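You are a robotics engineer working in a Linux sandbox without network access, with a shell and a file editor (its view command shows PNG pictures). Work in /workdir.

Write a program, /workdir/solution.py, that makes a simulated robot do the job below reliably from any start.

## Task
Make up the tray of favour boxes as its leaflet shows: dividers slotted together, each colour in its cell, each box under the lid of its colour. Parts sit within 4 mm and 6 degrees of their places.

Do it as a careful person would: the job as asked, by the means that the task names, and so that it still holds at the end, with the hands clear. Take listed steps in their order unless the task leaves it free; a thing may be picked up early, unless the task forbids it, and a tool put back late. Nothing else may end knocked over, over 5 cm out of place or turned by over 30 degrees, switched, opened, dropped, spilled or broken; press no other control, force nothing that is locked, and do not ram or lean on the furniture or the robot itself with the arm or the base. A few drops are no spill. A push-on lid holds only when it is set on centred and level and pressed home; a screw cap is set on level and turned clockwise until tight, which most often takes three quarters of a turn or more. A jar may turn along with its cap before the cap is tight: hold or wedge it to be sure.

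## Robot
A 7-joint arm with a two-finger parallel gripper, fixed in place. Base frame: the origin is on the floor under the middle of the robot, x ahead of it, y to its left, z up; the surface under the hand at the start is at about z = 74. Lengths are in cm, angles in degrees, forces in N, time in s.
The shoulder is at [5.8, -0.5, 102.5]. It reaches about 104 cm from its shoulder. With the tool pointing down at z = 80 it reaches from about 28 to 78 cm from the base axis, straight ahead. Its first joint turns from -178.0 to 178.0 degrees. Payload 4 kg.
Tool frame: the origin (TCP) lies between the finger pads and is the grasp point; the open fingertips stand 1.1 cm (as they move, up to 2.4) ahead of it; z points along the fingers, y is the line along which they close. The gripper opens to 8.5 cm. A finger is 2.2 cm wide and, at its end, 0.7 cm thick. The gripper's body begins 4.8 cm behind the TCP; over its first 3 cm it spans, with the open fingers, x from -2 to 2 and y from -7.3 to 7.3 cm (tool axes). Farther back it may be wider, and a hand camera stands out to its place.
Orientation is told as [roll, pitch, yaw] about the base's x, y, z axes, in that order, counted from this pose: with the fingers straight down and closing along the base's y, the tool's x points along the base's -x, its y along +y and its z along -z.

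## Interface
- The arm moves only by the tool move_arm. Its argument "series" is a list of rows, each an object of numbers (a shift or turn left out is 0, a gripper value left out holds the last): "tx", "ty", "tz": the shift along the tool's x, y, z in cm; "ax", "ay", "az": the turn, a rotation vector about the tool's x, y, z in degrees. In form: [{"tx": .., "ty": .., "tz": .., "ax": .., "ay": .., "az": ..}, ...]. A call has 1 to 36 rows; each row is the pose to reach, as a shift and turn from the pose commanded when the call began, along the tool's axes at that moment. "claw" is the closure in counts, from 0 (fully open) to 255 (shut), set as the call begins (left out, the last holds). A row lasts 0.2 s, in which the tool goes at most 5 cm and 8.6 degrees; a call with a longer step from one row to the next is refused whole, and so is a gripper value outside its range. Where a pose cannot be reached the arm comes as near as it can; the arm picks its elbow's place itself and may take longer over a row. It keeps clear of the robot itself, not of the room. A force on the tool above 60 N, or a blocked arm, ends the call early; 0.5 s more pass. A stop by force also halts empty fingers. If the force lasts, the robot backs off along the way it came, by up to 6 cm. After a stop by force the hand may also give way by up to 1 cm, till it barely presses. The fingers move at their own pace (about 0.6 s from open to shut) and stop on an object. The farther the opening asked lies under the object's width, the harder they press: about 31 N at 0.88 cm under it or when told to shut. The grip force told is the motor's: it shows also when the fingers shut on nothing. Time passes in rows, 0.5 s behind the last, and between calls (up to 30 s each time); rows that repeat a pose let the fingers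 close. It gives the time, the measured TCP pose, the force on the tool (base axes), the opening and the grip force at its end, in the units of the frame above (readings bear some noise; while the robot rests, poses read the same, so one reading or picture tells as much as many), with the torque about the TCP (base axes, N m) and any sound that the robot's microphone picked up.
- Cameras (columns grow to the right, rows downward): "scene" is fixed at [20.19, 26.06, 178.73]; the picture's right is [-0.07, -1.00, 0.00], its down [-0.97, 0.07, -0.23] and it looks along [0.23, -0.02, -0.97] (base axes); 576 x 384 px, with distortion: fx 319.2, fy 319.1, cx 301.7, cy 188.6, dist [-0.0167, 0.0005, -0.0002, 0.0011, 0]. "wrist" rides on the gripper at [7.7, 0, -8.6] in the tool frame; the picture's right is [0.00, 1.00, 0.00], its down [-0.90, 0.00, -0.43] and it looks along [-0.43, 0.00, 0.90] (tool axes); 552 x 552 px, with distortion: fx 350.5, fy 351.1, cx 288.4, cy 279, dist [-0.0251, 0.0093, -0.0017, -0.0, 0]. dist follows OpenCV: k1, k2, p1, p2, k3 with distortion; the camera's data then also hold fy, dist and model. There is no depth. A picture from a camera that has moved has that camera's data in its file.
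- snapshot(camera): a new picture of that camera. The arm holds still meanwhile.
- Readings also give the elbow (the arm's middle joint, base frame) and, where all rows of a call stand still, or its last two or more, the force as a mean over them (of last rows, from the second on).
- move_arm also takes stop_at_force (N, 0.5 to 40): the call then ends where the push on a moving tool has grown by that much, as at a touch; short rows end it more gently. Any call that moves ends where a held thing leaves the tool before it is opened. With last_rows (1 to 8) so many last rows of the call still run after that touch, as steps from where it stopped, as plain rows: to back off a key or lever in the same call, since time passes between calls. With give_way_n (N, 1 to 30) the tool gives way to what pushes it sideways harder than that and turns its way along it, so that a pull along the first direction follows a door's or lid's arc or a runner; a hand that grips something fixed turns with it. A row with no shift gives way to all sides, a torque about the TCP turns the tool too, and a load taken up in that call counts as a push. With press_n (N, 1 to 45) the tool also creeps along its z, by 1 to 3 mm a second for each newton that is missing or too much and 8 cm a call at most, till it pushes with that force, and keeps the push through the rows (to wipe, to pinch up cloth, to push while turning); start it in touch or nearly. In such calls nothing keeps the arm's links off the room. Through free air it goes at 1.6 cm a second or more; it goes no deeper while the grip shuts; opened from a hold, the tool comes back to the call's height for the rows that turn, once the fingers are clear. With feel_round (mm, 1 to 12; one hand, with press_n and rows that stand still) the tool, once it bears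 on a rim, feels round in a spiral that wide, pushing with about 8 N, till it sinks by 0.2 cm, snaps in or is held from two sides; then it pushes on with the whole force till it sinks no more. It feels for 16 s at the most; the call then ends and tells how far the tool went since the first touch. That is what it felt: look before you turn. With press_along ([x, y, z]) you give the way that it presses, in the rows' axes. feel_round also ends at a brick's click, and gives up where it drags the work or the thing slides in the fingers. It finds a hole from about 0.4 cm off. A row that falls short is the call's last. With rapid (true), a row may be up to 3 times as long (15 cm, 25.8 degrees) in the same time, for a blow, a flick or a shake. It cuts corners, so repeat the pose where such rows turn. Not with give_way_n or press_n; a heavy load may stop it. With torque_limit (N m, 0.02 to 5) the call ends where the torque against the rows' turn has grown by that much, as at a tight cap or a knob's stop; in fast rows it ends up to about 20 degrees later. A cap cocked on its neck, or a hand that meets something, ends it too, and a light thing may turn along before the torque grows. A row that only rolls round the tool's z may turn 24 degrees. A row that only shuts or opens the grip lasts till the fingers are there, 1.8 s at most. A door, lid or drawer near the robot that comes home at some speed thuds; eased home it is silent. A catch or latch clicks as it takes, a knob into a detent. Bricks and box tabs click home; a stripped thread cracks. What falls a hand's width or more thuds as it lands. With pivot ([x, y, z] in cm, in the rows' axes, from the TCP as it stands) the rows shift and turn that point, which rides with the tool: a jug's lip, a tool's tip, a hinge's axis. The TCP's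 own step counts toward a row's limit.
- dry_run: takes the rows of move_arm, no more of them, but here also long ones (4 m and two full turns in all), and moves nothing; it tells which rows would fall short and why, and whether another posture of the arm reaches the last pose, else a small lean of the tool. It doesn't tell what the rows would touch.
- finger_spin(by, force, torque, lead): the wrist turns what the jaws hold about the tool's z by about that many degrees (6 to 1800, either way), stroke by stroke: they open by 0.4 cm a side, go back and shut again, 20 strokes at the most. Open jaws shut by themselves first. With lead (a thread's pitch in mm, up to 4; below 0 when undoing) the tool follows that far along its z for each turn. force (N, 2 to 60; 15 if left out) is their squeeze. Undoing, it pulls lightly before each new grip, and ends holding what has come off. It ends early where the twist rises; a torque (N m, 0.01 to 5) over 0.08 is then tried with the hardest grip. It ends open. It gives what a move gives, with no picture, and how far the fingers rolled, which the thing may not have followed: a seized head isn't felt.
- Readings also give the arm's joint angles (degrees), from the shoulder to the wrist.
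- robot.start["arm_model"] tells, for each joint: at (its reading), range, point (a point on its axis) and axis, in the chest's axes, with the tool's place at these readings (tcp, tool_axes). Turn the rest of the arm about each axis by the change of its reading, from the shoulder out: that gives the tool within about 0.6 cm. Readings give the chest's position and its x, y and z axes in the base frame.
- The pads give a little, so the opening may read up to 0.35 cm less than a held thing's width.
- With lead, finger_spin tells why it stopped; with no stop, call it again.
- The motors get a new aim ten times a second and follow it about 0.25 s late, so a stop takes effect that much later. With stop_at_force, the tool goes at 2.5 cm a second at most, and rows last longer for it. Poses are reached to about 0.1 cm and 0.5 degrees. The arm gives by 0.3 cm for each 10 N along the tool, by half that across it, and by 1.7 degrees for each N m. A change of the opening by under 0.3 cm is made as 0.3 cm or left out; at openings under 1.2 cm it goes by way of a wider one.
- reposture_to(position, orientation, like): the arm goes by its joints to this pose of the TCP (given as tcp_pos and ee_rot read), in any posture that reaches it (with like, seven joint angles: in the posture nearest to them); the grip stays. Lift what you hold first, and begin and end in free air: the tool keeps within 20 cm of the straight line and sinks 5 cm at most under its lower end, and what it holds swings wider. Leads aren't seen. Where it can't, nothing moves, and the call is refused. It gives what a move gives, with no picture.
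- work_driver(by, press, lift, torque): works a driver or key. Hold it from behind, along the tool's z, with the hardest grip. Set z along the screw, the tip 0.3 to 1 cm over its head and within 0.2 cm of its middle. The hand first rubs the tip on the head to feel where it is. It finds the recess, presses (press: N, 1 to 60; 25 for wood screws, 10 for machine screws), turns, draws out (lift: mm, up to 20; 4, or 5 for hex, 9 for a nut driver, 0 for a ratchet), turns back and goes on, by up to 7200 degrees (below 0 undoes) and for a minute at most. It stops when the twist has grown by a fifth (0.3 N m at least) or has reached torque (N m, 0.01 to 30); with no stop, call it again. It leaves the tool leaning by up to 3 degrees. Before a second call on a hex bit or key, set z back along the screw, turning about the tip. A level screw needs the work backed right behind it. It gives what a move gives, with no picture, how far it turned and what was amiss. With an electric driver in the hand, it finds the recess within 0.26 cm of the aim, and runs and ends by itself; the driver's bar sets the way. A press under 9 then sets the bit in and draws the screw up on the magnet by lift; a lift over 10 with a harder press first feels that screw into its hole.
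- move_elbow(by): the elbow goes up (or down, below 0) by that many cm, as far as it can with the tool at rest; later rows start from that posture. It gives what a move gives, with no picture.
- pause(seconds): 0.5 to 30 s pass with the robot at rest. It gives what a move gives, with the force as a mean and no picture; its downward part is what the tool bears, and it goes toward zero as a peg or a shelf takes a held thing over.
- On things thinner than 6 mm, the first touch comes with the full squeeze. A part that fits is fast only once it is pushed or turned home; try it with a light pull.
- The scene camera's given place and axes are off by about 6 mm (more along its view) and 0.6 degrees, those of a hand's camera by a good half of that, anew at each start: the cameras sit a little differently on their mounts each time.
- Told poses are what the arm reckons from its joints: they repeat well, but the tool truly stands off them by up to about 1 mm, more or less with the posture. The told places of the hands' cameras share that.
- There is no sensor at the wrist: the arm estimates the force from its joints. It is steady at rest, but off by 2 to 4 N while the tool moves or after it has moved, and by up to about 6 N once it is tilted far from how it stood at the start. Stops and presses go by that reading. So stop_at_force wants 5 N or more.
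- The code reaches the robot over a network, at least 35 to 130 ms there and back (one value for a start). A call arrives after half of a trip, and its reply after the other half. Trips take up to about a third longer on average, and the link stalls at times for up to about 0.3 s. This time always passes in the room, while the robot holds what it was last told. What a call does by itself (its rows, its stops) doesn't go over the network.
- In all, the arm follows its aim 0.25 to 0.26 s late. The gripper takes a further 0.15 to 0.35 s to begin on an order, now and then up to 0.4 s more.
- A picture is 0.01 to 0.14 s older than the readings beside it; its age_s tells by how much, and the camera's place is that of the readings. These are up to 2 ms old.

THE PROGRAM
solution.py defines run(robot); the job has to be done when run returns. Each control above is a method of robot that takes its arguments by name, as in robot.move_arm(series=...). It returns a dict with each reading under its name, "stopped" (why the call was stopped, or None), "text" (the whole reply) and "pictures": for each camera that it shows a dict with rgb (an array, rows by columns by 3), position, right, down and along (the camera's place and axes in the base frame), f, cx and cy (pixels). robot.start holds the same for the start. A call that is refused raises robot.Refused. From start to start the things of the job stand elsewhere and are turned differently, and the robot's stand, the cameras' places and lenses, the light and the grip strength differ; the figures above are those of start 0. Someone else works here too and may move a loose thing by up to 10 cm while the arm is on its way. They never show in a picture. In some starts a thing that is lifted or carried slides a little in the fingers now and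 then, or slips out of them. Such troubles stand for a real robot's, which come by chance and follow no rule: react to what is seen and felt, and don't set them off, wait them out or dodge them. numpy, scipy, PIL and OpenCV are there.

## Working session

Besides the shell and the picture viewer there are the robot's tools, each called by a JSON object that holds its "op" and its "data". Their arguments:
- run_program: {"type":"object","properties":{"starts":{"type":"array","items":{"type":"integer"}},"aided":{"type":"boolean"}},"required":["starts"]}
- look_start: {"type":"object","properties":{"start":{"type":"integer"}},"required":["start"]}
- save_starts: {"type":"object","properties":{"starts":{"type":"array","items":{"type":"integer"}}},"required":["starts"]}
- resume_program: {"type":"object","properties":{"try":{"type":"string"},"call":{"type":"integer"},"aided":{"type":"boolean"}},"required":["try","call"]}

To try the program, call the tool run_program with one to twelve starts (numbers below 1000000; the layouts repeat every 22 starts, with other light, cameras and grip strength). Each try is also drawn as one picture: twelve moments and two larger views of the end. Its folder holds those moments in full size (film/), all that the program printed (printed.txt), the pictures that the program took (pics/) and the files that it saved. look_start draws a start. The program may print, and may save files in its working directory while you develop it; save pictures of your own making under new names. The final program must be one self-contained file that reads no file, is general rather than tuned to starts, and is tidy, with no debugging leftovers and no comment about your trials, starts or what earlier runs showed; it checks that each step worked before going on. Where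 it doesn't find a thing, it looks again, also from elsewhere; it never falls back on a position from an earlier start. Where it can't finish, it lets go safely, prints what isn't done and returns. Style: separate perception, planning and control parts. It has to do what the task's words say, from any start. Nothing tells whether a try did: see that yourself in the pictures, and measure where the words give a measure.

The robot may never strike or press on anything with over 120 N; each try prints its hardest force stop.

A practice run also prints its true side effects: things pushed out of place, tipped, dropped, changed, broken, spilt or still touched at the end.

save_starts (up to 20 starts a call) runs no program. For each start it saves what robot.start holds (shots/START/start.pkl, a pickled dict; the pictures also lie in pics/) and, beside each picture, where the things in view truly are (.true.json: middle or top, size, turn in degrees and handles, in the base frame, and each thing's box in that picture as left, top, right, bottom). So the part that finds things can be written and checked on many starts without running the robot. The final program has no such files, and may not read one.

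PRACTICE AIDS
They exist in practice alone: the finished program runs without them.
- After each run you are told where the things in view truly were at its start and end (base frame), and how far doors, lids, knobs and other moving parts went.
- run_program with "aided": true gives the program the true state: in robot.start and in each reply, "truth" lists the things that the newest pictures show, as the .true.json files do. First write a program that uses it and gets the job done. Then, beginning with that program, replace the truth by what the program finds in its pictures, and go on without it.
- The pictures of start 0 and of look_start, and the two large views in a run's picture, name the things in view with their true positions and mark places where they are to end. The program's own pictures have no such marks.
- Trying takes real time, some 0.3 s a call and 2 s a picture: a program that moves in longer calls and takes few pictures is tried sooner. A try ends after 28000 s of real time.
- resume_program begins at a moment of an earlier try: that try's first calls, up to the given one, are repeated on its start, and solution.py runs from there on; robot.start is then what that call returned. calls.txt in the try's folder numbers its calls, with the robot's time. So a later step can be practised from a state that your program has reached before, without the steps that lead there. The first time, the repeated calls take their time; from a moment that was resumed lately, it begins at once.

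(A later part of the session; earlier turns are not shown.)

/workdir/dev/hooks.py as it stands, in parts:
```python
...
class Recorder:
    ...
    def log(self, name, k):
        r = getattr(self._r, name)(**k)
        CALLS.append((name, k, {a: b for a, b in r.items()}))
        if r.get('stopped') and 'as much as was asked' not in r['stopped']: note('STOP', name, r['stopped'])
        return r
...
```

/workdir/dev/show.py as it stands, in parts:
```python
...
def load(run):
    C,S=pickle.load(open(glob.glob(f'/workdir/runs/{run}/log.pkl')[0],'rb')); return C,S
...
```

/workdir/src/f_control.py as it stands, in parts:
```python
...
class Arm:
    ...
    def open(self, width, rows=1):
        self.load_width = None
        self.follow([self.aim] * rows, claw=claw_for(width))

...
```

```bash
cd /workdir && cat src/f_control.py src/c_fallen.py; cat dev/hooks.py dev/main_job.py dev/main_chaos.py
```

```text
# ======================================================================================
# Control: the arm and its gripper
# ======================================================================================

SQUEEZE = 0.3    # how far under a part's width the jaws are driven
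TOUCH = 5.0    # N


class Setback(Exception):
    """A step did not work out; it may be tried again."""


class Dropped(Setback):
    """The jaws have lost their load."""


def claw_for(opening):
    return int(np.clip(round(255 * (1 - opening / FULL_OPENING)), 0, 255))


class Arm:
    """Moves the tool to poses in the base frame, and keeps track of the pose last commanded."""

    def __init__(self, robot):
        self.robot = robot
        self.reading = robot.start
        self.aim = self.pose
        self.load_width = None
        self.tool_in_camera = told_camera(robot.start["pictures"]["wrist"]).inverse() @ self.pose

    @property
    def pose(self):
        turned = Rotation.from_euler("xyz", self.reading["ee_rot"], degrees=True).as_matrix()
        return Pose(self.reading["tcp_pos"], turned @ TOOL_DOWN)

    @property
    def opening(self):
        return self.reading["grip_width"]

    @property
    def wrist_turn(self):
        turn_ = wrist_turn(self.aim)
        return turn_ + 360 * round((self.reading["joint angles"][6] - turn_) / 360)

    def follow(self, poses, **options):
        """Runs through the poses; returns False if a touch that was asked for ended the move early."""
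        for first in range(0, len(poses), 20):
            part = poses[first:first + 20]
            steps = [self.aim.inverse() @ pose for pose in part]
            rows = [np.r_[step.t, Rotation.from_matrix(step.R).as_rotvec(degrees=True)].tolist() for step in steps]
            try:
                self.reading = self.robot.move_arm(
                    series=[dict(zip(("tx", "ty", "tz", "ax", "ay", "az"), row)) for row in rows], **options)
            except self.robot.Refused as refusal:
                raise Setback(f"a move was refused ({refusal})") from refusal
            stopped = self.reading["stopped"]
            self.take_stock(part[-1], stopped)
            if self.load_width and (self.opening < self.load_width - 0.18 or "left the tool" in (stopped or "")):
                self.load_width = None
                raise Dropped("the jaws are empty")
            if stopped and "stop_at_force" in options:
                return False
            if stopped or np.linalg.norm(self.aim.t - part[-1].t) > 2.5 or self.aim.angle_to(part[-1]) > 8:
                raise Setback(f"the arm did not get to its goal ({stopped or 'out of reach'})")
        return True

    def take_stock(self, asked, stopped):
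        """Works out what is now commanded: what was asked, unless the readings say otherwise."""
        pose = self.pose
        slack = np.array([0.15, 0.15, 0.0 if stopped else 0.15 + 0.04 * abs(self.reading["wrist_force"][2])])
        position = pose.t + np.clip(asked.t - pose.t, -slack, slack)
        far = np.linalg.norm(asked.t[:2] - pose.t[:2]) > 0.5
        self.aim = Pose(pose.t if far else position, asked.R if asked.angle_to(pose) < 1.0 else pose.R)

    def move(self, goal, pace=PACE):
        self.follow(path_between(self.aim, goal, self.wrist_turn, pace))

    def settle(self, goal, tolerance):
        """Moves to the goal and corrects by the readings; returns by how much the aim had to be off it."""
        aim = goal
        for _ in range(3):
            self.move(aim, 2.5)
            error = np.cross(goal.R[:, 2], np.cross(goal.t - self.pose.t, goal.R[:, 2]))
            note('settle', error, self.pose.angle_to(goal))
            if np.linalg.norm(error) < tolerance:
                break
            aim = aim.shifted(0.6 * np.clip(error, -0.2, 0.2))
        if np.linalg.norm(goal.t - self.pose.t) > 0.4 or self.pose.angle_to(goal) > 2.5:
            raise Setback("the arm cannot hold the pose")
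        return self.aim.t - goal.t

    def feel(self, stations, step=0.15, force=TOUCH):
        """Goes slowly through the stations; returns False if it touched something on the way.

        The force is only an estimate, so a touch counts once a second attempt has got no farther.
        """
        path = [self.aim]
        for station in stations:
            a, b = path[-1], station
            turning = Rotation.from_matrix(a.R.T @ b.R).as_rotvec()
            count = int(np.ceil(max(np.linalg.norm(b.t - a.t) / step, a.angle_to(b) / 1.5, 0.1)))
            path += [Pose(a.t + k * (b.t - a.t), a.R @ Rotation.from_rotvec(k * turning).as_matrix())
                     for k in np.arange(1, count + 1) / count]
        path, stop = path[1:], None
        for _ in range(4):
            if self.follow(path, stop_at_force=force):
                note('feel', stop is None or 'second', self.pose.t - path[-1].t, self.reading['wrist_force'])
                return True
            here = self.pose
            note('feel', False, self.pose.t - path[-1].t, self.reading['wrist_force'])
            path = path[np.argmin([np.linalg.norm(p.t - here.t) + 0.05 * p.angle_to(here) for p in path]):]
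            if np.linalg.norm(path[-1].t - here.t) < 0.2 or stop and np.linalg.norm(stop.t - here.t) < 0.2:
                break
            stop = here
        return False

    def grip(self, width):
        """Shuts the jaws on a part of that width, and checks that they hold it."""
        self.load_width = width
        self.follow([self.aim], claw=claw_for(width - SQUEEZE))
        note('gripped', self.opening, self.reading['gripper_force'])
        if self.opening > width + 0.35:
            raise Setback("the part is not square in the jaws")

    def open(self, width, rows=1):
        self.load_width = None
        self.follow([self.aim] * rows, claw=claw_for(width))

    def picture(self):
        """(the hand camera's picture, the hand as a body)"""
        picture = self.robot.snapshot(camera="wrist")["pictures"]["wrist"]
        return picture, Body(hand_shape(self.opening), told_camera(picture) @ self.tool_in_camera)


# ======================================================================================
# Perception: a fallen part, lying any way round and on anything
# ======================================================================================

FREE = (1.0, 1.0, 1.0, 10.0, 10.0, 10.0)
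CUBE_TURNS = Rotation.create_group("O").as_matrix()
DIRECTION_BINS = 8


class Template:
    """A thinned-out shape about its middle, with a table of what shows from each direction."""

    def __init__(self, shape, rng):
        body = Body(shape, Pose((0, 0, -shape.size[2] / 2)))
        edges = np.flatnonzero(shape.weights >= SIDE_EDGE)
        edges = edges[np.linspace(0, len(edges) - 1, 80).astype(int)]
        probes = [(point, name == "lining") for name in ("paint", "lining") for point in shape.probes.get(name, ())]
        probes = [probes[k] for k in rng.permutation(len(probes))[:36]]
        self.points = np.float32(body.pose.apply([*shape.points[edges], *(point for point, _ in probes)]))
        self.tangents = np.float32(shape.tangents[edges])
        self.lining = np.array([lining for _, lining in probes], int)
        self.directions = np.float32(unit(rng.normal(size=(300, 3))))
        self.visible = np.array([~body.hides(self.points, 30 * d, -0.004) for d in self.directions])
        self.corners = np.array(list(itertools.product(*zip(-shape.size / 2, shape.size / 2))))
        self.levers = np.sqrt((shape.size ** 2).sum() - shape.size ** 2) / 2


class Evidence:
    """What one picture holds of a lost part: edges that no known body explains, and the part's colours."""

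    def __init__(self, view, known, paint, middle):
        self.view = view
        self.free = self.beside_hand()
        smooth = cv2.GaussianBlur(view.rgb, (0, 0), 0.7)
        gx, gy = (cv2.Sobel(smooth, cv2.CV_32F, dx, 1 - dx, scale=1 / 8) for dx in (1, 0))
        xx, yy, xy = ((a * b).sum(2) for a, b in ((gx, gx), (gy, gy), (gx, gy)))
        angle, strength = np.arctan2(2 * xy, xx - yy) / 2, 30 * np.sqrt(xx + yy)
        least = 30 * max(2.5, 1.5 * view.grain)
        edges = cv2.Canny(np.int16(strength * np.cos(angle)), np.int16(strength * np.sin(angle)),
                          least, 1.6 * least, L2gradient=True) > 0
        edges &= self.free & ~self.explained(known)
        along = np.degrees(angle) + 90
        self.distance = np.array([
            cv2.distanceTransform(np.uint8(~edges | (np.abs(wrap(along - k * 180 / DIRECTION_BINS, 180)) > 18)),
                                  cv2.DIST_L2, 3) for k in range(DIRECTION_BINS)])
        tints = tint(smooth, table_colour(view, middle, 8))
        tints[..., 2] = np.clip(tints[..., 2], PAINTS[paint][2] - 0.4, PAINTS[paint][2])
        misfits = (paint_misfit(tints, paint, 0.5, 0.2), np.linalg.norm(tints[..., :2], axis=2) / 0.1)
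        self.colours = np.float32([1 / (1 + (misfit / 2.5) ** 4) for misfit in misfits])

    def beside_hand(self):
        view = self.view
        taken = np.zeros(view.rgb.shape[:2], np.uint8)
        for corners in view.hand.corners().reshape(-1, 8, 3):
            cv2.fillConvexPoly(taken, cv2.convexHull(np.int32(view.project(corners))), 1)
        taken[[0, -1]] = taken[:, [0, -1]] = 1
        return cv2.dilate(taken, np.ones((7, 7))) == 0

    def explained(self, known):
        view = self.view
        drawn = np.zeros(view.rgb.shape[:2], np.uint8)
        for body in known:
            points = body.pose.apply(body.shape.wire)
            if view.framed(view.project(points), 0).any():
                column, row = np.int32(view.project(points[view.shows(points, body, neighbours(body, known))]) + 0.5).T
                drawn[row, column] = 1
        return cv2.dilate(drawn, np.ones((3, 3))) > 0

    def pixels(self, local):
        """The rows and columns of points that are given in the camera's axes, and their directions."""
        view = self.view
        ray = local[..., :2] / local[..., 2:]
        bent = ray * (1 + np.float32(view.distortion[0]) * np.minimum((ray * ray).sum(-1, keepdims=True), 2))
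        pixels = np.clip(bent * np.float32(view.focal) + np.float32(view.centre + 0.5), 0, np.float32(view.size - 1))
        return pixels[..., 1].astype(np.int32), pixels[..., 0].astype(np.int32), ray

    def hint(self, points):
        """How likely each point lies on an edge of the part."""
        row, column, _ = self.pixels(self.view.camera.local(points))
        near_colour = cv2.dilate(self.colours[0], np.ones((5, 5)))
        likely = near_colour[row, column] / (1 + (self.distance.min(0)[row, column] / 3) ** 2)
        return np.where(self.free[row, column], likely, 0.3)

    def rate(self, template, R, t, spread):
        """For many poses at once: [edges found, edges in view, colours right, colours in view]."""
        camera, count = self.view.camera, len(template.tangents)
        R, t = np.float32(camera.R.T @ R), np.float32(camera.local(t))
        seen = template.visible[(-np.einsum("nji,nj->ni", R, t) @ template.directions.T).argmax(1)]
        row, column, ray = self.pixels(template.points @ R.transpose(0, 2, 1) + t[:, None])
        seen &= self.free[row, column]
        tangent = template.tangents @ R.transpose(0, 2, 1)
        tangent = tangent[..., :2] - ray[:, :count] * tangent[..., 2:]
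        way = np.rint(np.arctan2(tangent[..., 1], tangent[..., 0]) * (DIRECTION_BINS / np.pi)).astype(np.int32)
        found = 1 / (1 + (self.distance[way % DIRECTION_BINS, row[:, :count], column[:, :count]] / spread) ** 2)
        right = self.colours[template.lining, row[:, count:], column[:, count:]]
        return np.array([(found * seen[:, :count]).sum(1), seen[:, :count].sum(1),
                         (right * seen[:, count:]).sum(1), seen[:, count:].sum(1)])


def rate_poses(evidence, template, R, t, spread):
    """How well each pose of the part's middle fits all the pictures."""
    parts = [sum(e.rate(template, R[k:k + 3000], t[k:k + 3000], spread) for e in evidence)
             for k in range(0, len(t), 3000)]
    found, edges, right, colours = np.concatenate(parts, 1)
    lowest = t[:, 2] + (R[:, 2] @ template.corners.T).min(1) - TABLE_Z
    plausible = 1 / (1 + (np.minimum(lowest, 0) / 0.4) ** 2 + (np.maximum(lowest - 4.6, 0) / 0.4) ** 2)
    return found / (edges + 12 * len(evidence)) * (0.2 + right / (colours + 1)) * plausible


def guess_poses(evidence, template, middle, reach, rng, count=50000):
    """Random poses that put an edge of the part on a likely point; half of them lie level."""
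    points = np.r_[middle[:2], TABLE_Z] + rng.uniform((-reach, -reach, 0), (reach, reach, 7), (300000, 3))
    hints = np.prod([0.05 + e.hint(points) for e in evidence], 0)
    anchors = points[rng.choice(len(points), count, p=hints ** 2 / (hints ** 2).sum())]
    R = Rotation.from_quat(rng.normal(size=(count, 4))).as_matrix()
    level = count // 2
    R[:level] = turn("z", rng.uniform(0, 360, (level, 1))) @ CUBE_TURNS[rng.integers(24, size=level)]
    marks = template.points[rng.integers(len(template.tangents), size=count)]
    return R, anchors - np.einsum("nij,nj->ni", R, marks)


def climb(evidence, template, R, t, rng, stages=((8, 400), (5, 250), (3, 120), (2, 50), (1.5, 20))):
    """Improves the best poses by random steps; each stage is (spread in px, poses kept)."""
    for spread, kept in stages:
        merit = rate_poses(evidence, template, R, t, spread)
        best = np.argsort(-merit)[:kept]
        R, t, merit = R[best], t[best], merit[best]
        for _ in range(6):
            steps = rng.normal(size=(10 * len(t), 6)) * 0.1 * spread * rng.uniform(0.2, 1, (10 * len(t), 1))
            parents = np.repeat(R, 10, 0)
            stretch = np.maximum(template.corners.max(0) / 2.5, 1)
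            new_t = np.repeat(t, 10, 0) + np.einsum("nij,nj->ni", parents, steps[:, :3] * stretch)
            new_R = parents @ Rotation.from_rotvec(steps[:, 3:] / template.levers).as_matrix()
            new_merit = rate_poses(evidence, template, new_R, new_t, spread)
            pick = new_merit.reshape(-1, 10).argmax(1) + 10 * np.arange(len(t))
            better = new_merit[pick] > merit
            R[better], t[better], merit[better] = new_R[pick[better]], new_t[pick[better]], new_merit[pick[better]]
    best = np.argsort(-merit)
    return R[best], t[best]


def credit_of(body, evidence, known):
    """How well all the pictures together bear out a body of the lost part's colours (1 is perfect)."""
    if any(other.shape is body.shape and np.linalg.norm(other.middle - body.middle) < max(0.35, 0.2 * body.shape.size[1])
           for other in known):
        return 0.0
    hits = total = right = colours = 0.0
    for e in evidence:
        trace = Trace(e.view, body, known, 3)
        if len(trace.index):
            column, row = np.int32(trace.pixels + 0.5).T
            own = 0.6 + 0.4 * (e.distance[:, row, column].min(0) < 1.5)
            hits += (trace.weights ** 2 * own) @ trace.hits(1.0)
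            total += (trace.weights ** 2).sum()
        for layer, probe in enumerate(("paint", "lining")):
            points = body.pose.apply(body.shape.probes.get(probe, np.zeros((0, 3))))
            column, row = np.int32(e.view.project(points[e.view.shows(points, body, known)]) + 0.5).T
            right, colours = right + e.colours[layer, row, column].sum(), colours + len(row)
    sunk = -min([body.corners()[:, 2].min() - TABLE_Z, 0] + [other.distance(body.points()) for other in known])
    return hits / (total + 0.25 * len(body.shape.points)) * (right + 1) / (colours + 2) - 0.5 * max(sunk - 0.15, 0)


def slot_contrast(views, body, known):
    """How much the places of a divider's slots differ from the faces beside them (below 0: plain card)."""
    slots, height = ((-CELL_PITCH / 2, CELL_PITCH / 2), 1.75) if body.shape is LONG else ((0.0,), 0.45)
    total = 0.0
    for view, x, y in itertools.product(views, slots, (-DIVIDER_THICKNESS / 2, DIVIDER_THICKNESS / 2)):
        points = body.pose.apply([(x + dx, y, height) for dx in (-0.9, -0.15, 0, 0.15, 0.9)])
        if view.shows(points[[0, -1]], body, known).all():
            colours = view.sample(view.project(points)[None])[0]
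            total += np.linalg.norm(colours[1:-1] - colours[[0, -1]].mean(0), axis=1).max() - 15
    return total


def find_fallen(views, shape, paint, middle, reach, known):
    """(credit, body): the likeliest pose of a lost part within reach of a place."""
    rng = np.random.default_rng(0)
    template = Template(shape, rng)
    evidence = [Evidence(view, known, paint, middle) for view in views]
    R, t = climb(evidence, template, *guess_poses(evidence, template, middle, reach, rng), rng)
    alike = [Q for Q in CUBE_TURNS if np.abs(np.abs(Q) @ shape.size - shape.size).max() < 1]
    faces = {tuple(np.rint(Q[:, 2])): Q for Q in alike}.values()
    starts = [(R[k], t[k]) for k in range(len(t)) if (np.linalg.norm(t[:k] - t[k], axis=1) > 0.7).all()][:3]
    rated = []
    for (R, t), Q in itertools.product(starts, faces):
        R, t = climb(evidence, template, np.array([R @ Q] * 5), np.array([t] * 5), rng, ((4, 5), (2, 5), (1.2, 5)))
        body = Body(shape, Pose(t[0], R[0]) @ Pose((0, 0, -shape.size[2] / 2)))
        near = neighbours(body, known)
        body = refine(views, body, FREE, near)
        rated.append((credit_of(body, evidence, near), body))
    note('fallen', *[f'{c:.2f}' for c, _ in rated])
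    credit, body = max(rated, key=lambda pair: pair[0])
    if shape in (LONG, SHORT):
        flipped = Body(shape, body.pose @ Pose((0, 0, DIVIDER_HEIGHT), turn("x", 180)))
        note('slots', *[round(slot_contrast(views, b, neighbours(b, known))) for b in (body, flipped)])
        body = max((body, flipped), key=lambda b: slot_contrast(views, b, neighbours(b, known)) - 0.1 * b.pose.tilt)
    return credit, body


# ---- dev hooks ----
import pickle, time, traceback
np.set_printoptions(precision=2, suppress=True, linewidth=200)
CALLS = []; NOTES = open('notes.txt', 'w'); BASE = 0; STATES = []
def note(*a):
    if len(a) == 3 and isinstance(a[1], Sighting):
        s, b = a[1], a[2]
        d = s.body.pose.t - b.pose.t
        rv = Rotation.from_matrix(s.body.pose.R @ b.pose.R.T).as_rotvec(degrees=True)
        a = (a[0], f'sup {s.support:.2f} view {s.in_view:.2f} {s.colour} mis {s.misfit:.1f} at', s.body.pose.t, f'yaw {s.body.pose.yaw:.1f} d', d, 'r', rv)
    print(f'[{BASE + len(CALLS)}]', *[round(float(x), 2) if isinstance(x, (float, np.floating)) else x for x in a], file=NOTES, flush=True)
class Recorder:
    """Logs calls; with chaos > 0 it opens the jaws now and then during a carry (practice of recoveries only)."""
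    def __init__(self, robot, chaos=None):
        self._r = robot; self.start = robot.start; self.Refused = robot.Refused; self.chaos = chaos; self.job = None
    def log(self, name, k):
        r = getattr(self._r, name)(**k)
        CALLS.append((name, k, {a: b for a, b in r.items()}))
        if r.get('stopped') and 'as much as was asked' not in r['stopped']: note('STOP', name, r['stopped'])
        return r
    def __getattr__(self, name):
        def call(**k):
            job = self.job
            if name == 'move_arm' and self.chaos and job.arm.load_width and 'claw' not in k:
                n = self.chaos(job, k)
                if n is not None:
                    w = job.arm.load_width; note('CHAOS', job.carried, n, len(k['series']))
                    rows = k['series']; P = [Pose([r[a] for a in ('tx', 'ty', 'tz')], Rotation.from_rotvec([r[a] for a in ('ax', 'ay', 'az')], degrees=True).as_matrix()) for r in rows]
                    def rel(base, poses):
                        return [dict(zip(("tx", "ty", "tz", "ax", "ay", "az"), np.r_[(s := base.inverse() @ p).t, Rotation.from_matrix(s.R).as_rotvec(degrees=True)].tolist())) for p in poses]
                    base = Pose()
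                    if n: self.log(name, dict(series=rows[:n])); base = P[n - 1]
                    self.log(name, dict(series=rel(base, P[n:n + 3]), claw=claw_for(w + 1.0)))
                    r = self.log(name, dict(series=[{'tx': 0}], claw=claw_for(w - SQUEEZE)))
                    r['stopped'] = 'stopped: the held thing left the tool' if r['grip_width'] < w - 0.18 else 'stopped (chaos)'
                    return r
            return self.log(name, k)
        return call
def pack(job):
    t = job.table; P = lambda p: (p.t, p.R)
    return dict(call=BASE + len(CALLS), base=BASE, mount=t.mount, parts={n: P(b.pose) for n, b in t.parts.items()}, lost=dict(t.lost), steps={n: P(p) for n, p in job.steps.items()}, ground=list(t.ground),
                leaflet=t.leaflet and P(t.leaflet.pose), tic=P(job.arm.tool_in_camera), aim=P(job.arm.aim), carried=job.carried, held=job.held and (P(job.held.pose), job.held.width),
                setbacks=dict(job.setbacks), picks=dict(job.picks))
def unpack(job, s):
    t = job.table
    t.mount = s['mount']; t.parts = {n: Body(shape_of(n), Pose(*p)) for n, p in s['parts'].items()}; t.ground = s['ground']; t.lost = s['lost']; job.steps = {n: Pose(*p) for n, p in s['steps'].items()}
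    t.leaflet = Body(LEAFLET, Pose(*s['leaflet'])); job.arm.tool_in_camera = Pose(*s['tic']); job.arm.aim = Pose(*s['aim']); job.carried = s['carried']
    if s['held']: job.held = job.grasp = Held(shape_of(job.carried), Pose(*s['held'][0]), s['held'][1]); job.arm.load_width = s['held'][1]
def dev_run(robot, chaos=None, state=None, stop=None):
    rec = Recorder(robot, chaos); job = rec.job = Job(rec); act = job.act
    def logged():
        STATES.append(pack(job))
        if stop and stop(job): raise Unfinished('dev stop')
        return act()
    job.act = logged
    if state: unpack(job, state); job.survey = lambda: None
    try:
        job.work(); print('DONE', dict(job.setbacks))
    except Exception as e:
        note(traceback.format_exc()); print('FAILED', repr(e)[:150], dict(job.setbacks))
    try:
        STATES.append(pack(job)); rec.chaos = None; job.stand_down()
    except Exception as e:
        note(traceback.format_exc())
    pickle.dump((CALLS, STATES), open('log.pkl', 'wb'))
def run(robot):
    dev_run(robot)
def run(robot):
    rng = np.random.default_rng(int(np.ravel(robot.start['pictures']['wrist']['rgb'])[:9999].sum()))
    done = collections.Counter()
    def chaos(job, k):
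        name = job.carried
        if done[name] or 'stop_at_force' in k and rng.random() < 0.8: return None
        if rng.random() > (0.2 if name in DIVIDERS else 0.11) * min(len(k['series']) / 10, 1.5): return None
        done[name] += 1
        return int(rng.integers(len(k['series'])))
    dev_run(robot, chaos)
```

```bash
cd /workdir && ls runs | tail -30; cat dev/span.sh dev/trace.py dev/show.py; ls runs/*020_start66* | head -20
```

```text
015_start19
015_start2
015_start20
015_start4
016_start4
017_start23
017_start27
017_start29
017_start30
017_start33
017_start42
018_start29
018_start50
018_start53
018_start56
018_start57
018_start58
018_start59
018_start60
018_start61
018_start62
019_start58
020_start66
020_start68
020_start69
020_start75
020_start76
020_start78
020_start82
020_start87
#!/bin/bash
awk -v a=$2 -v b=$3 '{n=substr($1,2,length($1)-2)+0; if(n>=a&&n<=b) print}' /workdir/runs/$1/notes.txt | grep -vE "${4:-XXXX}" | sed -E 's/ +/ /g; s/np.float64//g; s/array//g' | cut -c1-${W:-135}
import pickle,sys,re,glob,numpy as np
run,a,b,pat=sys.argv[1],int(sys.argv[2]),int(sys.argv[3]),sys.argv[4]
C,S=pickle.load(open(f'/workdir/runs/{run}/log.pkl','rb'))
N={}
for l in open(f'/workdir/runs/{run}/notes.txt'):
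    m=re.match(r'\[(\d+)\] (.*)',l)
    if m: N.setdefault(int(m[1]),[]).append(m[2])
last={}
for k in range(a,min(b,len(C))+1):
    for n in N.get(k,[]):
        if n.startswith(("settle","feel","gripped")): continue
        print(k,re.sub(r' +',' ',re.sub(r'stopped in row.*tool got','STOP',re.sub(r' mis \S+','',n)))[:125])
    r=C[k-1][2]
    if C[k-1][0]=='snapshot':
        t=[(t['name'].split()[0][0]+t['name'].split()[-1][0],*t['centre'],int(t['yaw']),t['tilt']) for t in r.get('truth') or [] if re.search(pat,t['name'])]
        new=[x for x in t if x not in last]; last=set(t)|set(last)
        if new: print(k,'   TRUE',' '.join(str(x).replace(' ','').replace("'",'') for x in new))
exec(open('/workdir/dev/lib.py').read())
def load(run):
    C,S=pickle.load(open(glob.glob(f'/workdir/runs/{run}/log.pkl')[0],'rb')); return C,S
def view_at(C,S,k,mount=None):
    base=S[0].get('base',0) if S else 0
    r=C[k-1-base][2]; prev=[c[2] for c in C[:k-base] if 'tcp_pos' in c[2]][-1]
    return mkview(prev,r['pictures']['wrist'],S[0]['mount'] if S else np.zeros(6)),prev,r
if __name__=='__main__':
    C,S=load(sys.argv[1]); ims=[]
    for k in map(int,sys.argv[3:]):
        v,prev,r=view_at(C,S,k)
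        im=np.ascontiguousarray(r['pictures']['wrist']['rgb'][...,::-1]); cv2.putText(im,str(k),(5,25),0,.8,(0,0,255),2); ims.append(im)
        if os.environ.get('T'): print(k,[(t['name'],t['centre'],t['yaw'],t['tilt']) for t in r.get('truth') or [] if os.environ['T'] in t['name']])
    sheet(ims,int(sys.argv[2]))
calls.txt
film
film.png
log.pkl
notes.txt
pics
printed.txt
solution.py
```

```bash
cd /workdir && python dev/trace.py 020_start66 70 230 'divider|tray' | cut -c1-150 | head -130
```

```text
70    TRUE (bt,43.8,15.9,75.2,-89,0) (ld,43.7,15.9,75.4,91,8) (sd,43.8,18.6,76.5,1,10) (sd,55.7,33.9,76.1,-51,0)
72    TRUE (dr,55.7,33.9,74.7,-51,0)
74 loaded tray 0.88 [-0.27 -0.01 -0.01] -0.04 2 [0.15, 0.19, 0.21, 0.22, 0.24, 0.27, 0.41, 0.43, 0.47, 0.76, 0.76, 0.76, 0.76, 0
74 rack sup 0.59 view 0.85 brown at [56.56 34.49 74. ] yaw 128.4 d [0.69 0.58 0. ] r [ 0. -0. -0.26]
74 rack sup 0.71 view 0.51 brown at [55.85 33.9 74. ] yaw 128.6 d [-0.02 -0.01 -0. ] r [-0. -0. 0.]
74 rack sup 0.00 view 0.00 brown at [55.87 33.91 74. ] yaw 128.6 d [0. 0. 0.] r [0. 0. 0.]
74 rack sup 0.64 view 0.79 brown at [55.85 33.87 74. ] yaw 128.8 d [-0.02 -0.04 0. ] r [ 0. -0. 0.18]
74 fallen 0.62 0.61 0.50 0.46
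74 slots -12 -11
74 fallen first short divider 0.62 [44.08 18.42 76.56] 13.22
74 second short divider sup 0.96 view 1.00 brown at [56. 33.96 75. ] yaw 129.0 d [ 0.1 0.07 -0. ] r [-0. -0. 0.22]
74 second short divider sup 0.79 view 0.07 brown at [55.91 33.96 75. ] yaw 128.1 d [0.01 0.07 0. ] r [ 0. -0. -0.65]
74 second short divider sup 0.00 view 0.00 brown at [55.9 33.89 75. ] yaw 128.7 d [0. 0. 0.] r [0. 0. 0.]
74 second short divider sup 0.98 view 0.74 brown at [55.91 33.93 75. ] yaw 128.7 d [0.02 0.03 0. ] r [ 0. -0. -0.05]
74 yellow box sup 0.99 view 0.69 yellow at [28.61 24.12 74. ] yaw 80.9 d [-0.04 -0.04 -0. ] r [-0. -0. -0.65]
74 yellow box sup 0.92 view 1.00 yellow at [28.64 24.12 74. ] yaw 80.8 d [-0. -0.04 -0. ] r [ 0. 0. -0.76]
74 yellow box sup 0.97 view 0.98 yellow at [28.6 24.13 73.99] yaw 80.9 d [-0.04 -0.03 -0. ] r [ 0. -0. -0.66]
74 yellow box sup 0.00 view 0.00 None at [28.65 24.16 74. ] yaw 81.6 d [0. 0. 0.] r [0. 0. 0.]
74 green box sup 0.91 view 1.00 green at [35.51 28.16 74. ] yaw 32.5 d [ 0.03 0.03 -0. ] r [-0. 0. 0.38]
74 green box sup 0.93 view 1.00 green at [35.45 28.17 74. ] yaw 32.8 d [-0.03 0.04 -0. ] r [ 0. -0. 0.68]
74 green box sup 0.92 view 1.00 green at [35.47 28.14 73.99] yaw 32.8 d [-0. 0.01 -0.01] r [-0. -0. 0.71]
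74 green box sup 0.98 view 0.43 green at [35.47 28.16 74. ] yaw 32.7 d [-0.01 0.03 0. ] r [-0. -0. 0.6]
74 red lid sup 0.97 view 0.74 red at [64.79 14.88 74. ] yaw 48.2 d [0.16 0.04 0. ] r [ 0. -0. -0.04]
74 red lid sup 0.00 view 0.00 None at [64.64 14.84 74. ] yaw 48.3 d [0. 0. 0.] r [0. 0. 0.]
74 red lid sup 1.00 view 0.16 None at [64.65 14.81 74. ] yaw 47.5 d [ 0.01 -0.03 -0. ] r [-0. -0. -0.73]
74 red lid sup 0.94 view 1.00 red at [64.71 14.82 74. ] yaw 48.3 d [ 0.07 -0.02 0. ] r [-0. -0. 0.05]
74 white lid sup 0.74 view 0.00 None at [59.74 2.3 74. ] yaw 53.1 d [-0.23 0.05 -0. ] r [-0. 0. -0.85]
74 white lid sup 0.00 view 0.00 None at [59.97 2.26 74. ] yaw 53.9 d [0. 0. 0.] r [0. 0. 0.]
74 white lid sup 0.97 view 0.93 white at [59.99 2.25 74. ] yaw 53.8 d [ 0.01 -0. 0. ] r [-0. -0. -0.13]
74 white lid sup 0.98 view 1.00 white at [60. 2.2 74. ] yaw 53.9 d [ 0.03 -0.06 0. ] r [-0. -0. -0.04]
74 ===== first short divider (0, array([ 0.84, 10.36, -6.26]), 1.7)
76 first short divider sup 0.81 view 0.84 brown at [44.16 18.31 75.49] yaw -179.1 d [-0.12 0.04 -0. ] r [0. 0. 0.08]
80 STOP move_arm stopped in row 5: the held thing left the tool; the commanded pose is now the measured one
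80 SETBACK first short divider the jaws are empty
85    TRUE (bt,43.8,15.6,75.2,-89,0) (ld,42.5,15.6,74.5,91,90) (sd,44.0,18.4,76.5,1,13)
91 loaded tray 0.79 [ 0.27 -0.32 -0.01] -0.05 2 [0.15, 0.21, 0.22, 0.23, 0.31, 0.31, 0.34, 0.35, 0.41, 0.64, 0.69, 0.74, 0.74, 0
91 rack sup 0.61 view 0.82 brown at [55.88 33.89 74. ] yaw 128.5 d [ 0.03 -0.01 0. ] r [ 0. -0. -0.07]
91 rack sup 0.71 view 0.51 brown at [55.87 33.88 74. ] yaw 128.6 d [ 0.02 -0.02 -0. ] r [-0. -0. -0.01]
91 rack sup 0.00 view 0.00 brown at [55.85 33.9 74. ] yaw 128.6 d [0. 0. 0.] r [0. 0. 0.]
91 rack sup 0.64 view 0.78 brown at [55.87 33.88 74. ] yaw 128.8 d [ 0.01 -0.02 0. ] r [ 0. -0. 0.17]
91 fallen 0.59 0.72 0.53 0.53 0.55 0.64
91 slots 445 -36
91 fallen first short divider 0.72 [42.76 12.83 74.58] 84.83
91 second short divider sup 0.98 view 1.00 brown at [55.98 33.92 75. ] yaw 129.0 d [ 0.03 -0.01 -0. ] r [ 0. -0. 0.32]
91 second short divider sup 0.91 view 0.00 brown at [55.93 33.95 75. ] yaw 128.7 d [-0.01 0.02 0. ] r [0. 0. 0.03]
91 second short divider sup 0.00 view 0.00 brown at [55.95 33.93 75. ] yaw 128.6 d [0. 0. 0.] r [0. 0. 0.]
91 second short divider sup 0.98 view 0.74 brown at [55.94 33.93 75. ] yaw 128.7 d [-0.01 -0. 0. ] r [ 0. -0. 0.04]
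91 yellow box sup 1.00 view 0.66 yellow at [28.59 24.11 73.98] yaw 81.0 d [-0.01 -0.02 -0. ] r [ 0. -0. 0.06]
91 yellow box sup 0.92 view 1.00 yellow at [28.66 24.11 73.98] yaw 80.9 d [ 0.06 -0.03 -0. ] r [0. 0. 0.01]
91 yellow box sup 0.97 view 0.98 yellow at [28.59 24.14 73.98] yaw 80.9 d [-0.01 0.01 -0. ] r [ 0. -0. 0.03]
91 yellow box sup 0.00 view 0.00 None at [28.6 24.13 73.99] yaw 80.9 d [0. 0. 0.] r [0. 0. 0.]
91 green box sup 0.91 view 1.00 green at [35.49 28.13 73.99] yaw 32.4 d [ 0.01 -0.02 -0. ] r [ 0. 0. -0.24]
91 green box sup 0.91 view 1.00 green at [35.49 28.14 73.99] yaw 32.8 d [ 0.01 -0.01 -0. ] r [ 0. -0. 0.08]
91 green box sup 0.95 view 1.00 green at [35.48 28.15 73.99] yaw 32.4 d [ 0. 0. -0.] r [-0. -0. -0.29]
91 green box sup 0.98 view 0.42 green at [35.48 28.16 74. ] yaw 32.8 d [-0. 0.01 0. ] r [-0. -0. 0.14]
91 red lid sup 0.98 view 0.74 red at [64.76 14.84 74.01] yaw 48.2 d [ 0.01 -0.01 0. ] r [ 0. -0. -0.02]
91 red lid sup 0.00 view 0.00 None at [64.76 14.85 74. ] yaw 48.2 d [0. 0. 0.] r [0. 0. 0.]
91 red lid sup 1.00 view 0.18 None at [64.71 14.82 74. ] yaw 47.9 d [-0.04 -0.03 -0. ] r [-0. -0. -0.4]
91 red lid sup 0.96 view 1.00 red at [64.74 14.81 74. ] yaw 48.4 d [-0.02 -0.03 0. ] r [-0. -0. 0.18]
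91 white lid sup 0.86 view 0.00 white at [59.96 2.43 74. ] yaw 50.3 d [-0.03 0.21 -0. ] r [ 0. -0. -3.5]
91 white lid sup 0.00 view 0.00 None at [59.99 2.23 74. ] yaw 53.8 d [0. 0. 0.] r [0. 0. 0.]
91 white lid sup 0.96 view 0.93 white at [60.05 2.22 74.01] yaw 54.0 d [ 0.06 -0.01 0. ] r [-0. -0. 0.21]
91 white lid sup 0.98 view 1.00 white at [60.03 2.18 74.01] yaw 53.9 d [ 0.04 -0.05 0. ] r [-0. -0. 0.15]
91 ===== first short divider None
95 first short divider sup 0.95 view 0.39 brown at [41.62 12.77 74.48] yaw 91.0 d [-0.04 -0.04 -0. ] r [-0. 0. 0.05]
100 SETBACK first short divider the first short divider had to be worked free
103    TRUE (bt,43.5,15.3,75.2,-89,0) (ld,42.2,15.2,74.5,91,90) (sd,43.8,18.0,76.5,1,13)
109 loaded tray 0.81 [-0.28 -0.35 -0.01] -0.06 3 [0.15, 0.16, 0.24, 0.3, 0.33, 0.34, 0.35, 0.39, 0.5, 0.54, 0.66, 0.75, 0.75, 0.7
109 fallen 0.71 0.76 0.63 0.65 0.51 0.48
109 slots -1 -31
109 fallen first short divider 0.76 [43.94 17.99 76.46] 12.8
109 yellow box sup 0.97 view 0.71 yellow at [28.6 24.09 73.97] yaw 81.1 d [ 0.02 -0.04 -0. ] r [-0. -0. 0.14]
109 yellow box sup 0.93 view 1.00 yellow at [28.61 24.11 73.96] yaw 80.9 d [ 0.03 -0.02 -0. ] r [-0. -0. -0.03]
109 yellow box sup 0.99 view 0.55 yellow at [28.57 24.14 73.97] yaw 80.8 d [-0.02 0.01 -0. ] r [-0. 0. -0.09]
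109 yellow box sup 0.00 view 0.00 None at [28.58 24.13 73.97] yaw 80.9 d [0. 0. 0.] r [0. 0. 0.]
109 green box sup 0.89 view 0.83 green at [35.51 28.13 73.98] yaw 32.3 d [ 0.03 -0.03 -0. ] r [ 0. 0. -0.25]
109 green box sup 0.89 view 0.77 green at [35.49 28.14 73.98] yaw 32.8 d [ 0.01 -0.01 -0. ] r [0. 0. 0.23]
109 green box sup 0.99 view 0.40 green at [35.49 28.16 73.98] yaw 32.6 d [0.01 0. 0. ] r [ 0. -0. -0.]
109 green box sup 1.00 view 0.10 green at [35.47 28.14 73.98] yaw 33.2 d [-0.01 -0.02 0. ] r [-0. -0. 0.59]
109 yellow lid sup 0.99 view 0.40 yellow at [53.34 -3.52 74. ] yaw 25.9 d [ 0.06 -0.04 0. ] r [-0. -0. 0.06]
109 yellow lid sup 0.00 view 0.00 None at [53.28 -3.49 74. ] yaw 25.9 d [0. 0. 0.] r [0. 0. 0.]
109 yellow lid sup 0.91 view 1.00 yellow at [53.31 -3.53 74. ] yaw 25.8 d [ 0.03 -0.04 0. ] r [-0. -0. -0.05]
109 yellow lid sup 0.98 view 0.88 yellow at [53.32 -3.58 74. ] yaw 26.1 d [ 0.04 -0.1 0. ] r [-0. -0. 0.22]
109 ===== first short divider (0, array([ 1.16, 12.78, -5.26]), 1.7)
111 first short divider sup 0.86 view 0.79 brown at [44.13 18.03 75.39] yaw 1.1 d [-0.05 0.03 0. ] r [-0. -0. -0.07]
118 in hand sup 0.94 view 0.57 brown at [43.78 17.86 79.99] yaw -179.3 d [ 0.04 -0.02 -0. ] r [-0. 0.04 -0.05]
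118 tray sup 0.98 view 0.87 brown at [43.67 15.19 74.01] yaw -88.9 d [-0.01 0.01 0.01] r [-0. -0.01 0.02]
118 long divider sup 0.76 view 0.97 brown at [44.21 14.97 74.25] yaw -89.0 d [ 0.55 -0.2 0. ] r [-0. 0. -0.02]
118    TRUE (sd,43.6,17.9,81.1,-179,1)
122 in hand sup 0.90 view 0.57 brown at [43.49 17.78 77.31] yaw -179.1 d [ 0.04 -0.03 -0. ] r [-0. 0.01 -0.01]
122    TRUE (sd,43.5,17.8,78.5,-179,4)
125 placed first short divider [1. 0. 0.] 0.0 [ 0.05 -0.02 0.4 ] [1.2, -0.4, 1.4]
131 loaded tray 0.75 [0.12 0.04 0.01] -0.47 3 
131 first short divider sup 0.95 view 0.91 brown at [43.74 17.98 74.25] yaw -179.7 d [-0.08 0.14 0. ] r [ 0. 0. -0.29]
131 ===== second short divider (0, array([128.77, -0. , 0. ]), 1.7)
131    TRUE (bt,43.7,15.3,75.2,-89,0) (ld,42.3,15.2,74.5,91,90) (sd,43.7,17.9,75.8,-179,3)
133 second short divider sup 1.00 view 1.00 brown at [55.86 33.89 75. ] yaw 128.6 d [-0.1 -0.03 -0. ] r [ 0. 0. -0.16]
140 in hand sup 0.80 view 0.54 brown at [43.92 12.32 80.04] yaw -179.4 d [-0.04 -0.03 -0. ] r [-0. 0.01 0.02]
140 tray sup 0.97 view 0.91 brown at [43.8 15.24 74. ] yaw -89.4 d [0.02 0.01 0. ] r [ 0. -0.01 0.01]
140 long divider sup 0.71 view 0.95 brown at [44.35 15.5 74.25] yaw -89.4 d [ 0.01 0.49 -0. ] r [ 0. -0. 0.02]
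140    TRUE (sd,43.8,12.4,81.2,1,0)
144 in hand sup 0.90 view 0.54 brown at [44.19 12.67 77.22] yaw -179.5 d [-0.04 -0.02 -0.01] r [ 0. 0.02 -0.01]
144    TRUE (sd,44.0,12.7,78.3,1,5)
147 placed second short divider [-1. 0. 0.] 0.0 [ 0.11 -0. 0.43] [1.4, 1.0, 1.2]
153 loaded tray 0.64 [ 0.12 0.15 -0.01] 0.28 4 
153 second short divider sup 0.91 view 0.85 brown at [43.75 12.78 74.25] yaw -179.8 d [-0.27 0. 0. ] r [ 0. 0. -0.73]
153 ===== red box (0, array([-142.21, -0. , -0. ]), np.float64(6.1))
153    TRUE (bt,43.8,15.3,75.2,-89,0) (ld,42.4,15.2,74.5,91,90) (sd,43.8,17.9,75.8,-178,4) (sd,43.9,12.7,75.8,1,1)
155 red box sup 0.99 view 1.00 red at [37.13 46.99 74. ] yaw 37.0 d [-0.01 0.04 -0. ] r [ 0. -0. -0.75]
162 in hand sup 0.97 view 0.85 red at [39.96 20.75 79.95] yaw 0.9 d [-0.05 -0. -0.02] r [ 0.24 -0.01 0.15]
162 tray sup 0.98 view 0.59 brown at [43.92 15.22 74. ] yaw -88.9 d [-0. -0.17 0. ] r [-0. 0. 0.17]
167 in hand sup 0.97 view 0.85 red at [46.86 20.43 77.37] yaw 1.1 d [-0.05 -0. -0.01] r [0.24 0.12 0.05]
169 placed red box [-1. -1. 0.] 0.0 [ 0.07 -0.01 0.07] [0.3, -0.2, 3.1]
173 loaded tray 0.63 [ 0.06 -0.15 -0.01] -0.28 5 
173 red box sup 0.99 view 1.00 red at [46.76 20.68 74.33] yaw 0.7 d [0.12 0.11 0.08] r [-0.26 -0.71 -0.06]
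173 ===== yellow box (0, array([-99.02, -0.01, 0.01]), np.float64(6.1))
173    TRUE (bt,43.9,15.4,75.2,-89,0) (ld,42.5,15.3,74.5,91,90) (sd,43.8,17.9,75.8,-179,4) (sd,43.9,12.8,75.8,0,2)
175 yellow box sup 1.00 view 1.00 yellow at [28.57 24.1 73.96] yaw 80.9 d [-0.01 -0.03 0. ] r [ 0. -0. -0.06]
182 in hand sup 0.97 view 0.85 yellow at [46.91 8.46 80.03] yaw 91.0 d [ 0. -0.01 0. ] r [-0.32 0.27 0.08]
182 tray sup 1.00 view 0.42 brown at [44. 15.28 74. ] yaw -89.3 d [ 0.01 0.2 -0. ] r [-0. -0. -0.09]
184 CHAOS yellow box 0 1
186 SETBACK yellow box the jaws are empty
190    TRUE (sd,43.9,11.6,74.9,1,90)
196 loaded tray 0.72 [ 0.01 0.01 -0.02] 0.0 5 [0.18, 0.28, 0.29, 0.3, 0.3, 0.33, 0.33, 0.4, 0.52, 0.55, 0.56, 0.67, 0.67, 0.67, 0
196 fallen 0.45 0.75 0.23 0.20 0.20 0.19
196 fallen yellow box 0.75 [46.89 14.05 76.69] 7.38
196 green box sup 0.92 view 1.00 green at [35.51 28.12 73.98] yaw 32.5 d [ 0.02 -0.03 -0. ] r [ 0. 0. -0.07]
196 green box sup 0.95 view 1.00 green at [35.48 28.14 73.98] yaw 32.7 d [-0.02 -0.02 -0. ] r [ 0. -0. 0.11]
196 green box sup 0.97 view 0.60 green at [35.45 28.15 73.98] yaw 32.7 d [-0.04 -0. -0. ] r [ 0. -0. 0.13]
196 green box sup 0.00 view 0.00 None at [35.49 28.16 73.98] yaw 32.6 d [0. 0. 0.] r [0. 0. 0.]
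```

```bash
cd /workdir && python dev/trace.py 020_start75 160 182 'white' | cut -c1-150 | grep -v " sup " | head -30; grep -h "placed" runs/01[78]*/notes.txt runs/020*/notes.txt | grep divider | awk '{print $3, $(NF-4), $(NF-3)}' | tr -d '[],' | awk '{print $1, $NF}' | sort | uniq -c | head -50
```

```text
162 loaded tray 0.81 [-0.09 -0.04 -0. ] 0.0 8 
162 ===== white box (0, array([-155.9, 0. , 0. ]), np.float64(6.1))
162    TRUE (wb,55.2,20.0,76.0,-66,0) (wl,73.3,0.3,74.8,-12,0)
169 CHAOS white box 6 8
172 SETBACK white box the jaws are empty
176    TRUE (wb,19.9,-3.3,6.6,-11,0)
182 loaded tray 0.96 [-0.03 0.03 -0.02] -0.01 8 [0.16, 0.26, 0.29, 0.3, 0.42, 0.45, 0.45, 0.45, 0.47, 0.47, 0.53, 0.53, 0.72, 0.9
182 fallen 0.29 0.43 0.26 0.28 0.27 0.36 0.26 0.31 0.31 0.27 0.31 0.26 0.26 0.40 0.38 0.29 0.30 0.38
182 fallen white box 0.43 [45.4 -0.83 78.51] 84.07
      2 first 0.01
      3 first 0.02
      1 first 0.04
      2 first 0.05
      4 first 0.06
      2 first 0.08
      2 first 0.09
      1 first 0.12
      1 first 0.14
      1 first 0.15
      1 first 0.16
      1 first 0.18
      1 first 0.4
      1 first 0.89
      1 first 0.96
      1 long -0.02
      2 long 0.03
      4 long 0.04
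      2 long 0.05
      4 long 0.06
      3 long 0.07
      2 long 0.08
      2 long 0.1
      2 long 0.11
      1 long 0.13
      1 long 0.14
      1 long 0.18
      1 second -0.01
      1 second 0.02
      4 second 0.03
      2 second 0.05
      1 second 0.06
      5 second 0.07
      3 second 0.08
      1 second 0.12
      1 second 0.13
      1 second 0.14
      1 second 0.43
      1 second 0.51
      1 second 0.88
      1 second 0.89
```

```bash
cd /workdir && python - <<'E'
import pickle,numpy as np
np.set_printoptions(precision=1,suppress=True)
C,S=pickle.load(open('runs/020_start75/log.pkl','rb'))
for k in range(160,174):
    n,a,r=C[k]
    if 'tcp_pos' in r: print(k+1,n,len(a.get('series',[])),a.get('claw'),np.array(r['tcp_pos']),np.array(r['ee_rot']),r['grip_width'])
print(np.array(S[0]['ground']).round(0).tolist())
E
```

```text
161 move_arm 1 None [42.6 10.1 83.6] [   0.1   -0.1 -129.8] 5.72
163 move_arm 6 72 [55.1 19.9 83.6] [   0.2   -0.2 -155.7] 6.12
165 move_arm 2 None [55.  19.9 81.4] [   0.2    0.  -155.7] 6.12
166 move_arm 1 None [55.1 20.  81.4] [   0.2    0.  -155.7] 6.12
167 move_arm 6 None [55.1 20.  79.2] [   0.2    0.  -156.1] 6.12
168 move_arm 1 120 [55.1 20.  79.2] [   0.2    0.  -156.1] 4.75
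169 move_arm 6 None [55.1 20.  85.2] [   0.2    0.  -156.1] 4.75
170 move_arm 6 None [48.4  2.4 85.3] [  -0.1    0.  -135.1] 4.75
171 move_arm 2 81 [46.7 -1.9 85.3] [   0.    -0.1 -129.7] 5.8
172 move_arm 1 120 [46.8 -2.  85.3] [   0.     0.  -129.8] 4.52
173 move_arm 2 None [46.8 -2.  86.6] [   0.     0.  -129.8] 4.52
174 move_arm 20 0 [46.5 -2.3 91.3] [  0.   -6.3 110.7] 8.51
[[49.0, 9.0], [63.0, 16.0], [71.0, 11.0], [55.0, 20.0], [72.0, -13.0], [77.0, 22.0], [73.0, 0.0], [39.0, 35.0], [44.0, 46.0], [49.0, 28.0], [25.0, 39.0], [32.0, 31.0], [84.0, 16.0], [62.0, 30.0], [49.0, 9.0]]
```

View /workdir/runs/020_start75/film.png

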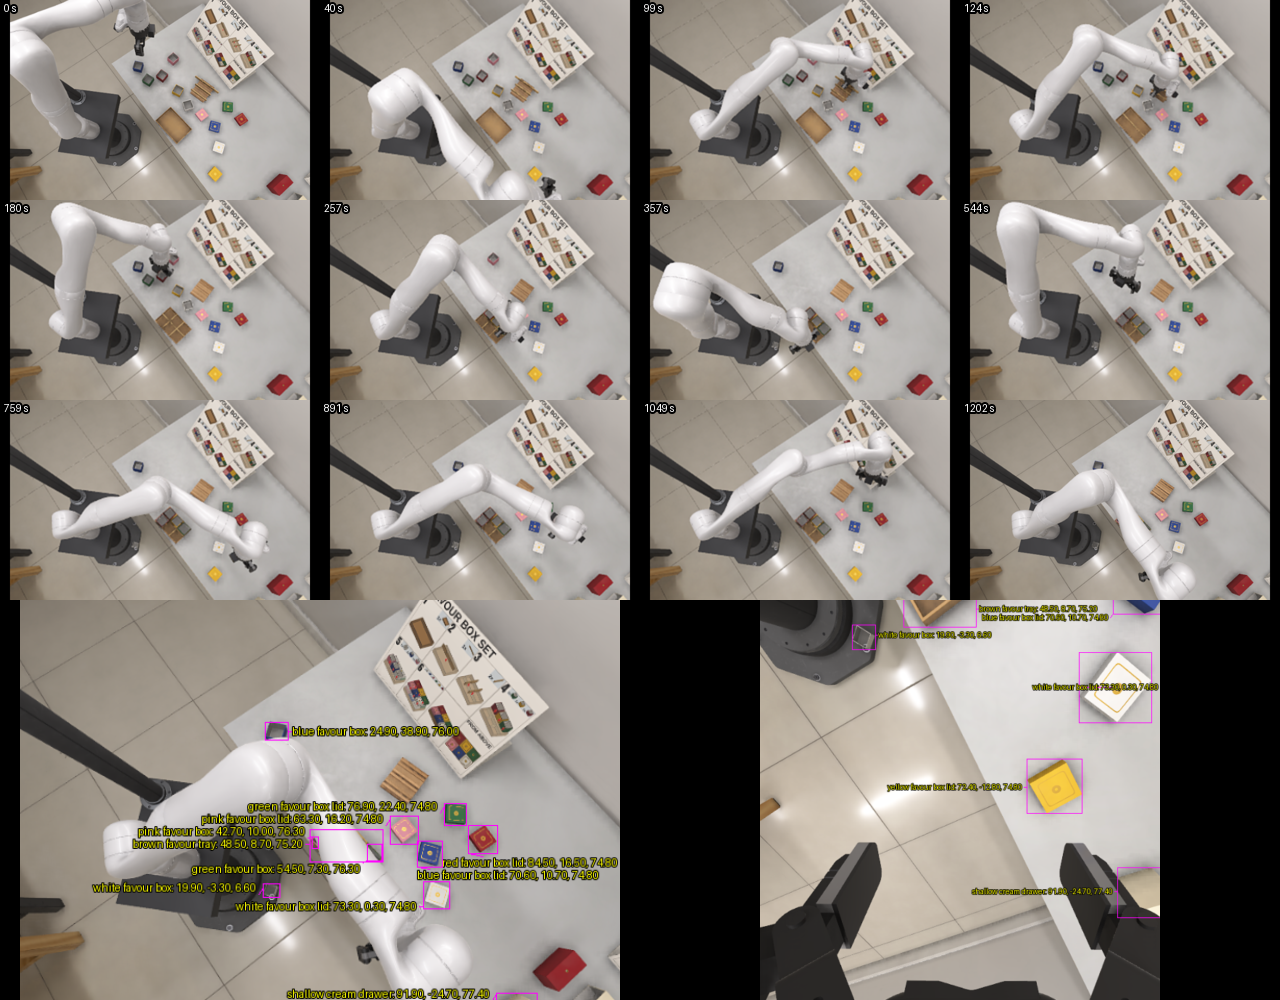

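```bash
cd /workdir && grep -H "placed" runs/01[78]*/notes.txt runs/020*/notes.txt | sed -E 's/ +/ /g; s/\[ /[/g' | python -c "
import sys,re,collections,numpy as np
D=collections.defaultdict(list)
for l in sys.stdin:
    m=re.match(r'runs/(\S+)/notes.txt:\[(\d+)\] placed (.*?) \[(.*?)\] (\S+) \[(.*?)\]',l)
    z=float(m[6].split()[2]); k=m[3].split()[-1]; f=float(m[5])
    D[k].append(z-f)
    if z-f>0.3: print(m[1],m[2],m[3],m[4],f,m[6])
for k,v in D.items(): print(k,len(v),np.percentile(v,[0,50,90,97]).round(2))
"
```

```text
017_start33 81 second short divider -1. 0. 0. 0.0 0.07 0.01 0.51
017_start42 103 second short divider -1. 0. 0. 0.0 0.02 0. 0.88
018_start50 89 first short divider -1. 0. 0. 0.0 -0.08 0.02 0.96
018_start58 81 second short divider -1. 0. 0. 0.0 -0.03 -0.04 0.89
020_start66 125 first short divider 1. 0. 0. 0.0 0.05 -0.02 0.4 
020_start66 147 second short divider -1. 0. 0. 0.0 0.11 -0. 0.43
020_start66 259 green box -1. -1. 0. 0.0 0.05 -0. 0.63
020_start66 281 pink box -1. -1. 0. 0.0 0. -0. 0.43
020_start66 301 white box -1. -1. 0. 0.0 -0.04 -0.06 0.75
020_start66 331 white box 1. 1. 0. 0.0 -0.05 -0.07 0.76
020_start78 483 yellow box -1. -1. 0. 0.0 -0.07 0.03 0.79
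020_start78 543 white box -1. -1. 0. 0.0 -0.04 -0.01 0.48
020_start87 115 first short divider 1. 0. 0. 0.0 0.07 -0.01 0.89
020_start87 302 blue box -1. -1. 0. 1.0 -0.29 0.19 1.54
divider 73 [-0.02  0.07  0.18  0.89]
box 142 [-0.08  0.04  0.12  0.53]
lid 127 [-0.14  0.01  0.07  0.11]
```

```bash
cd /workdir && grep -H "\] long divider sup" runs/01[578]*/notes.txt runs/020*/notes.txt | sed -E 's/ +/ /g; s/\[ /[/g' | python -c "
import sys,re,collections,numpy as np
R=[]
for l in sys.stdin:
    m=re.match(r'runs/(\S+)/notes.txt:\[(\d+)\] long divider sup (\S+) view (\S+).* at \[(.*?)\].* d \[(.*?)\]',l)
    p=np.array(m[5].split(),float); d=np.array(m[6].split(),float)
    if abs(p[2]-74.25)<0.05 and float(m[4])>0.25: R.append((float(m[3]),np.linalg.norm(d[:2]),m[1],m[2]))
R.sort(); print(len(R)); [print(r[0],round(r[1],2),r[2],r[3]) for r in R[:12]]; print(np.percentile([r[1] for r in R],[50,90,97,100]))
"
```

```text
100
0.43 0.4 020_start78 199
0.44 0.37 020_start78 195
0.71 0.49 020_start66 140
0.76 0.59 020_start66 118
0.87 0.03 015_start0 49
0.93 0.04 017_start29 53
0.94 0.07 017_start42 66
0.95 0.02 015_start2 102
0.95 0.02 017_start30 77
0.95 0.03 020_start76 68
0.95 0.07 017_start29 112
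0.96 0.03 017_start29 104
[0.04242641 0.11018034 0.37097467 0.585235  ]
```

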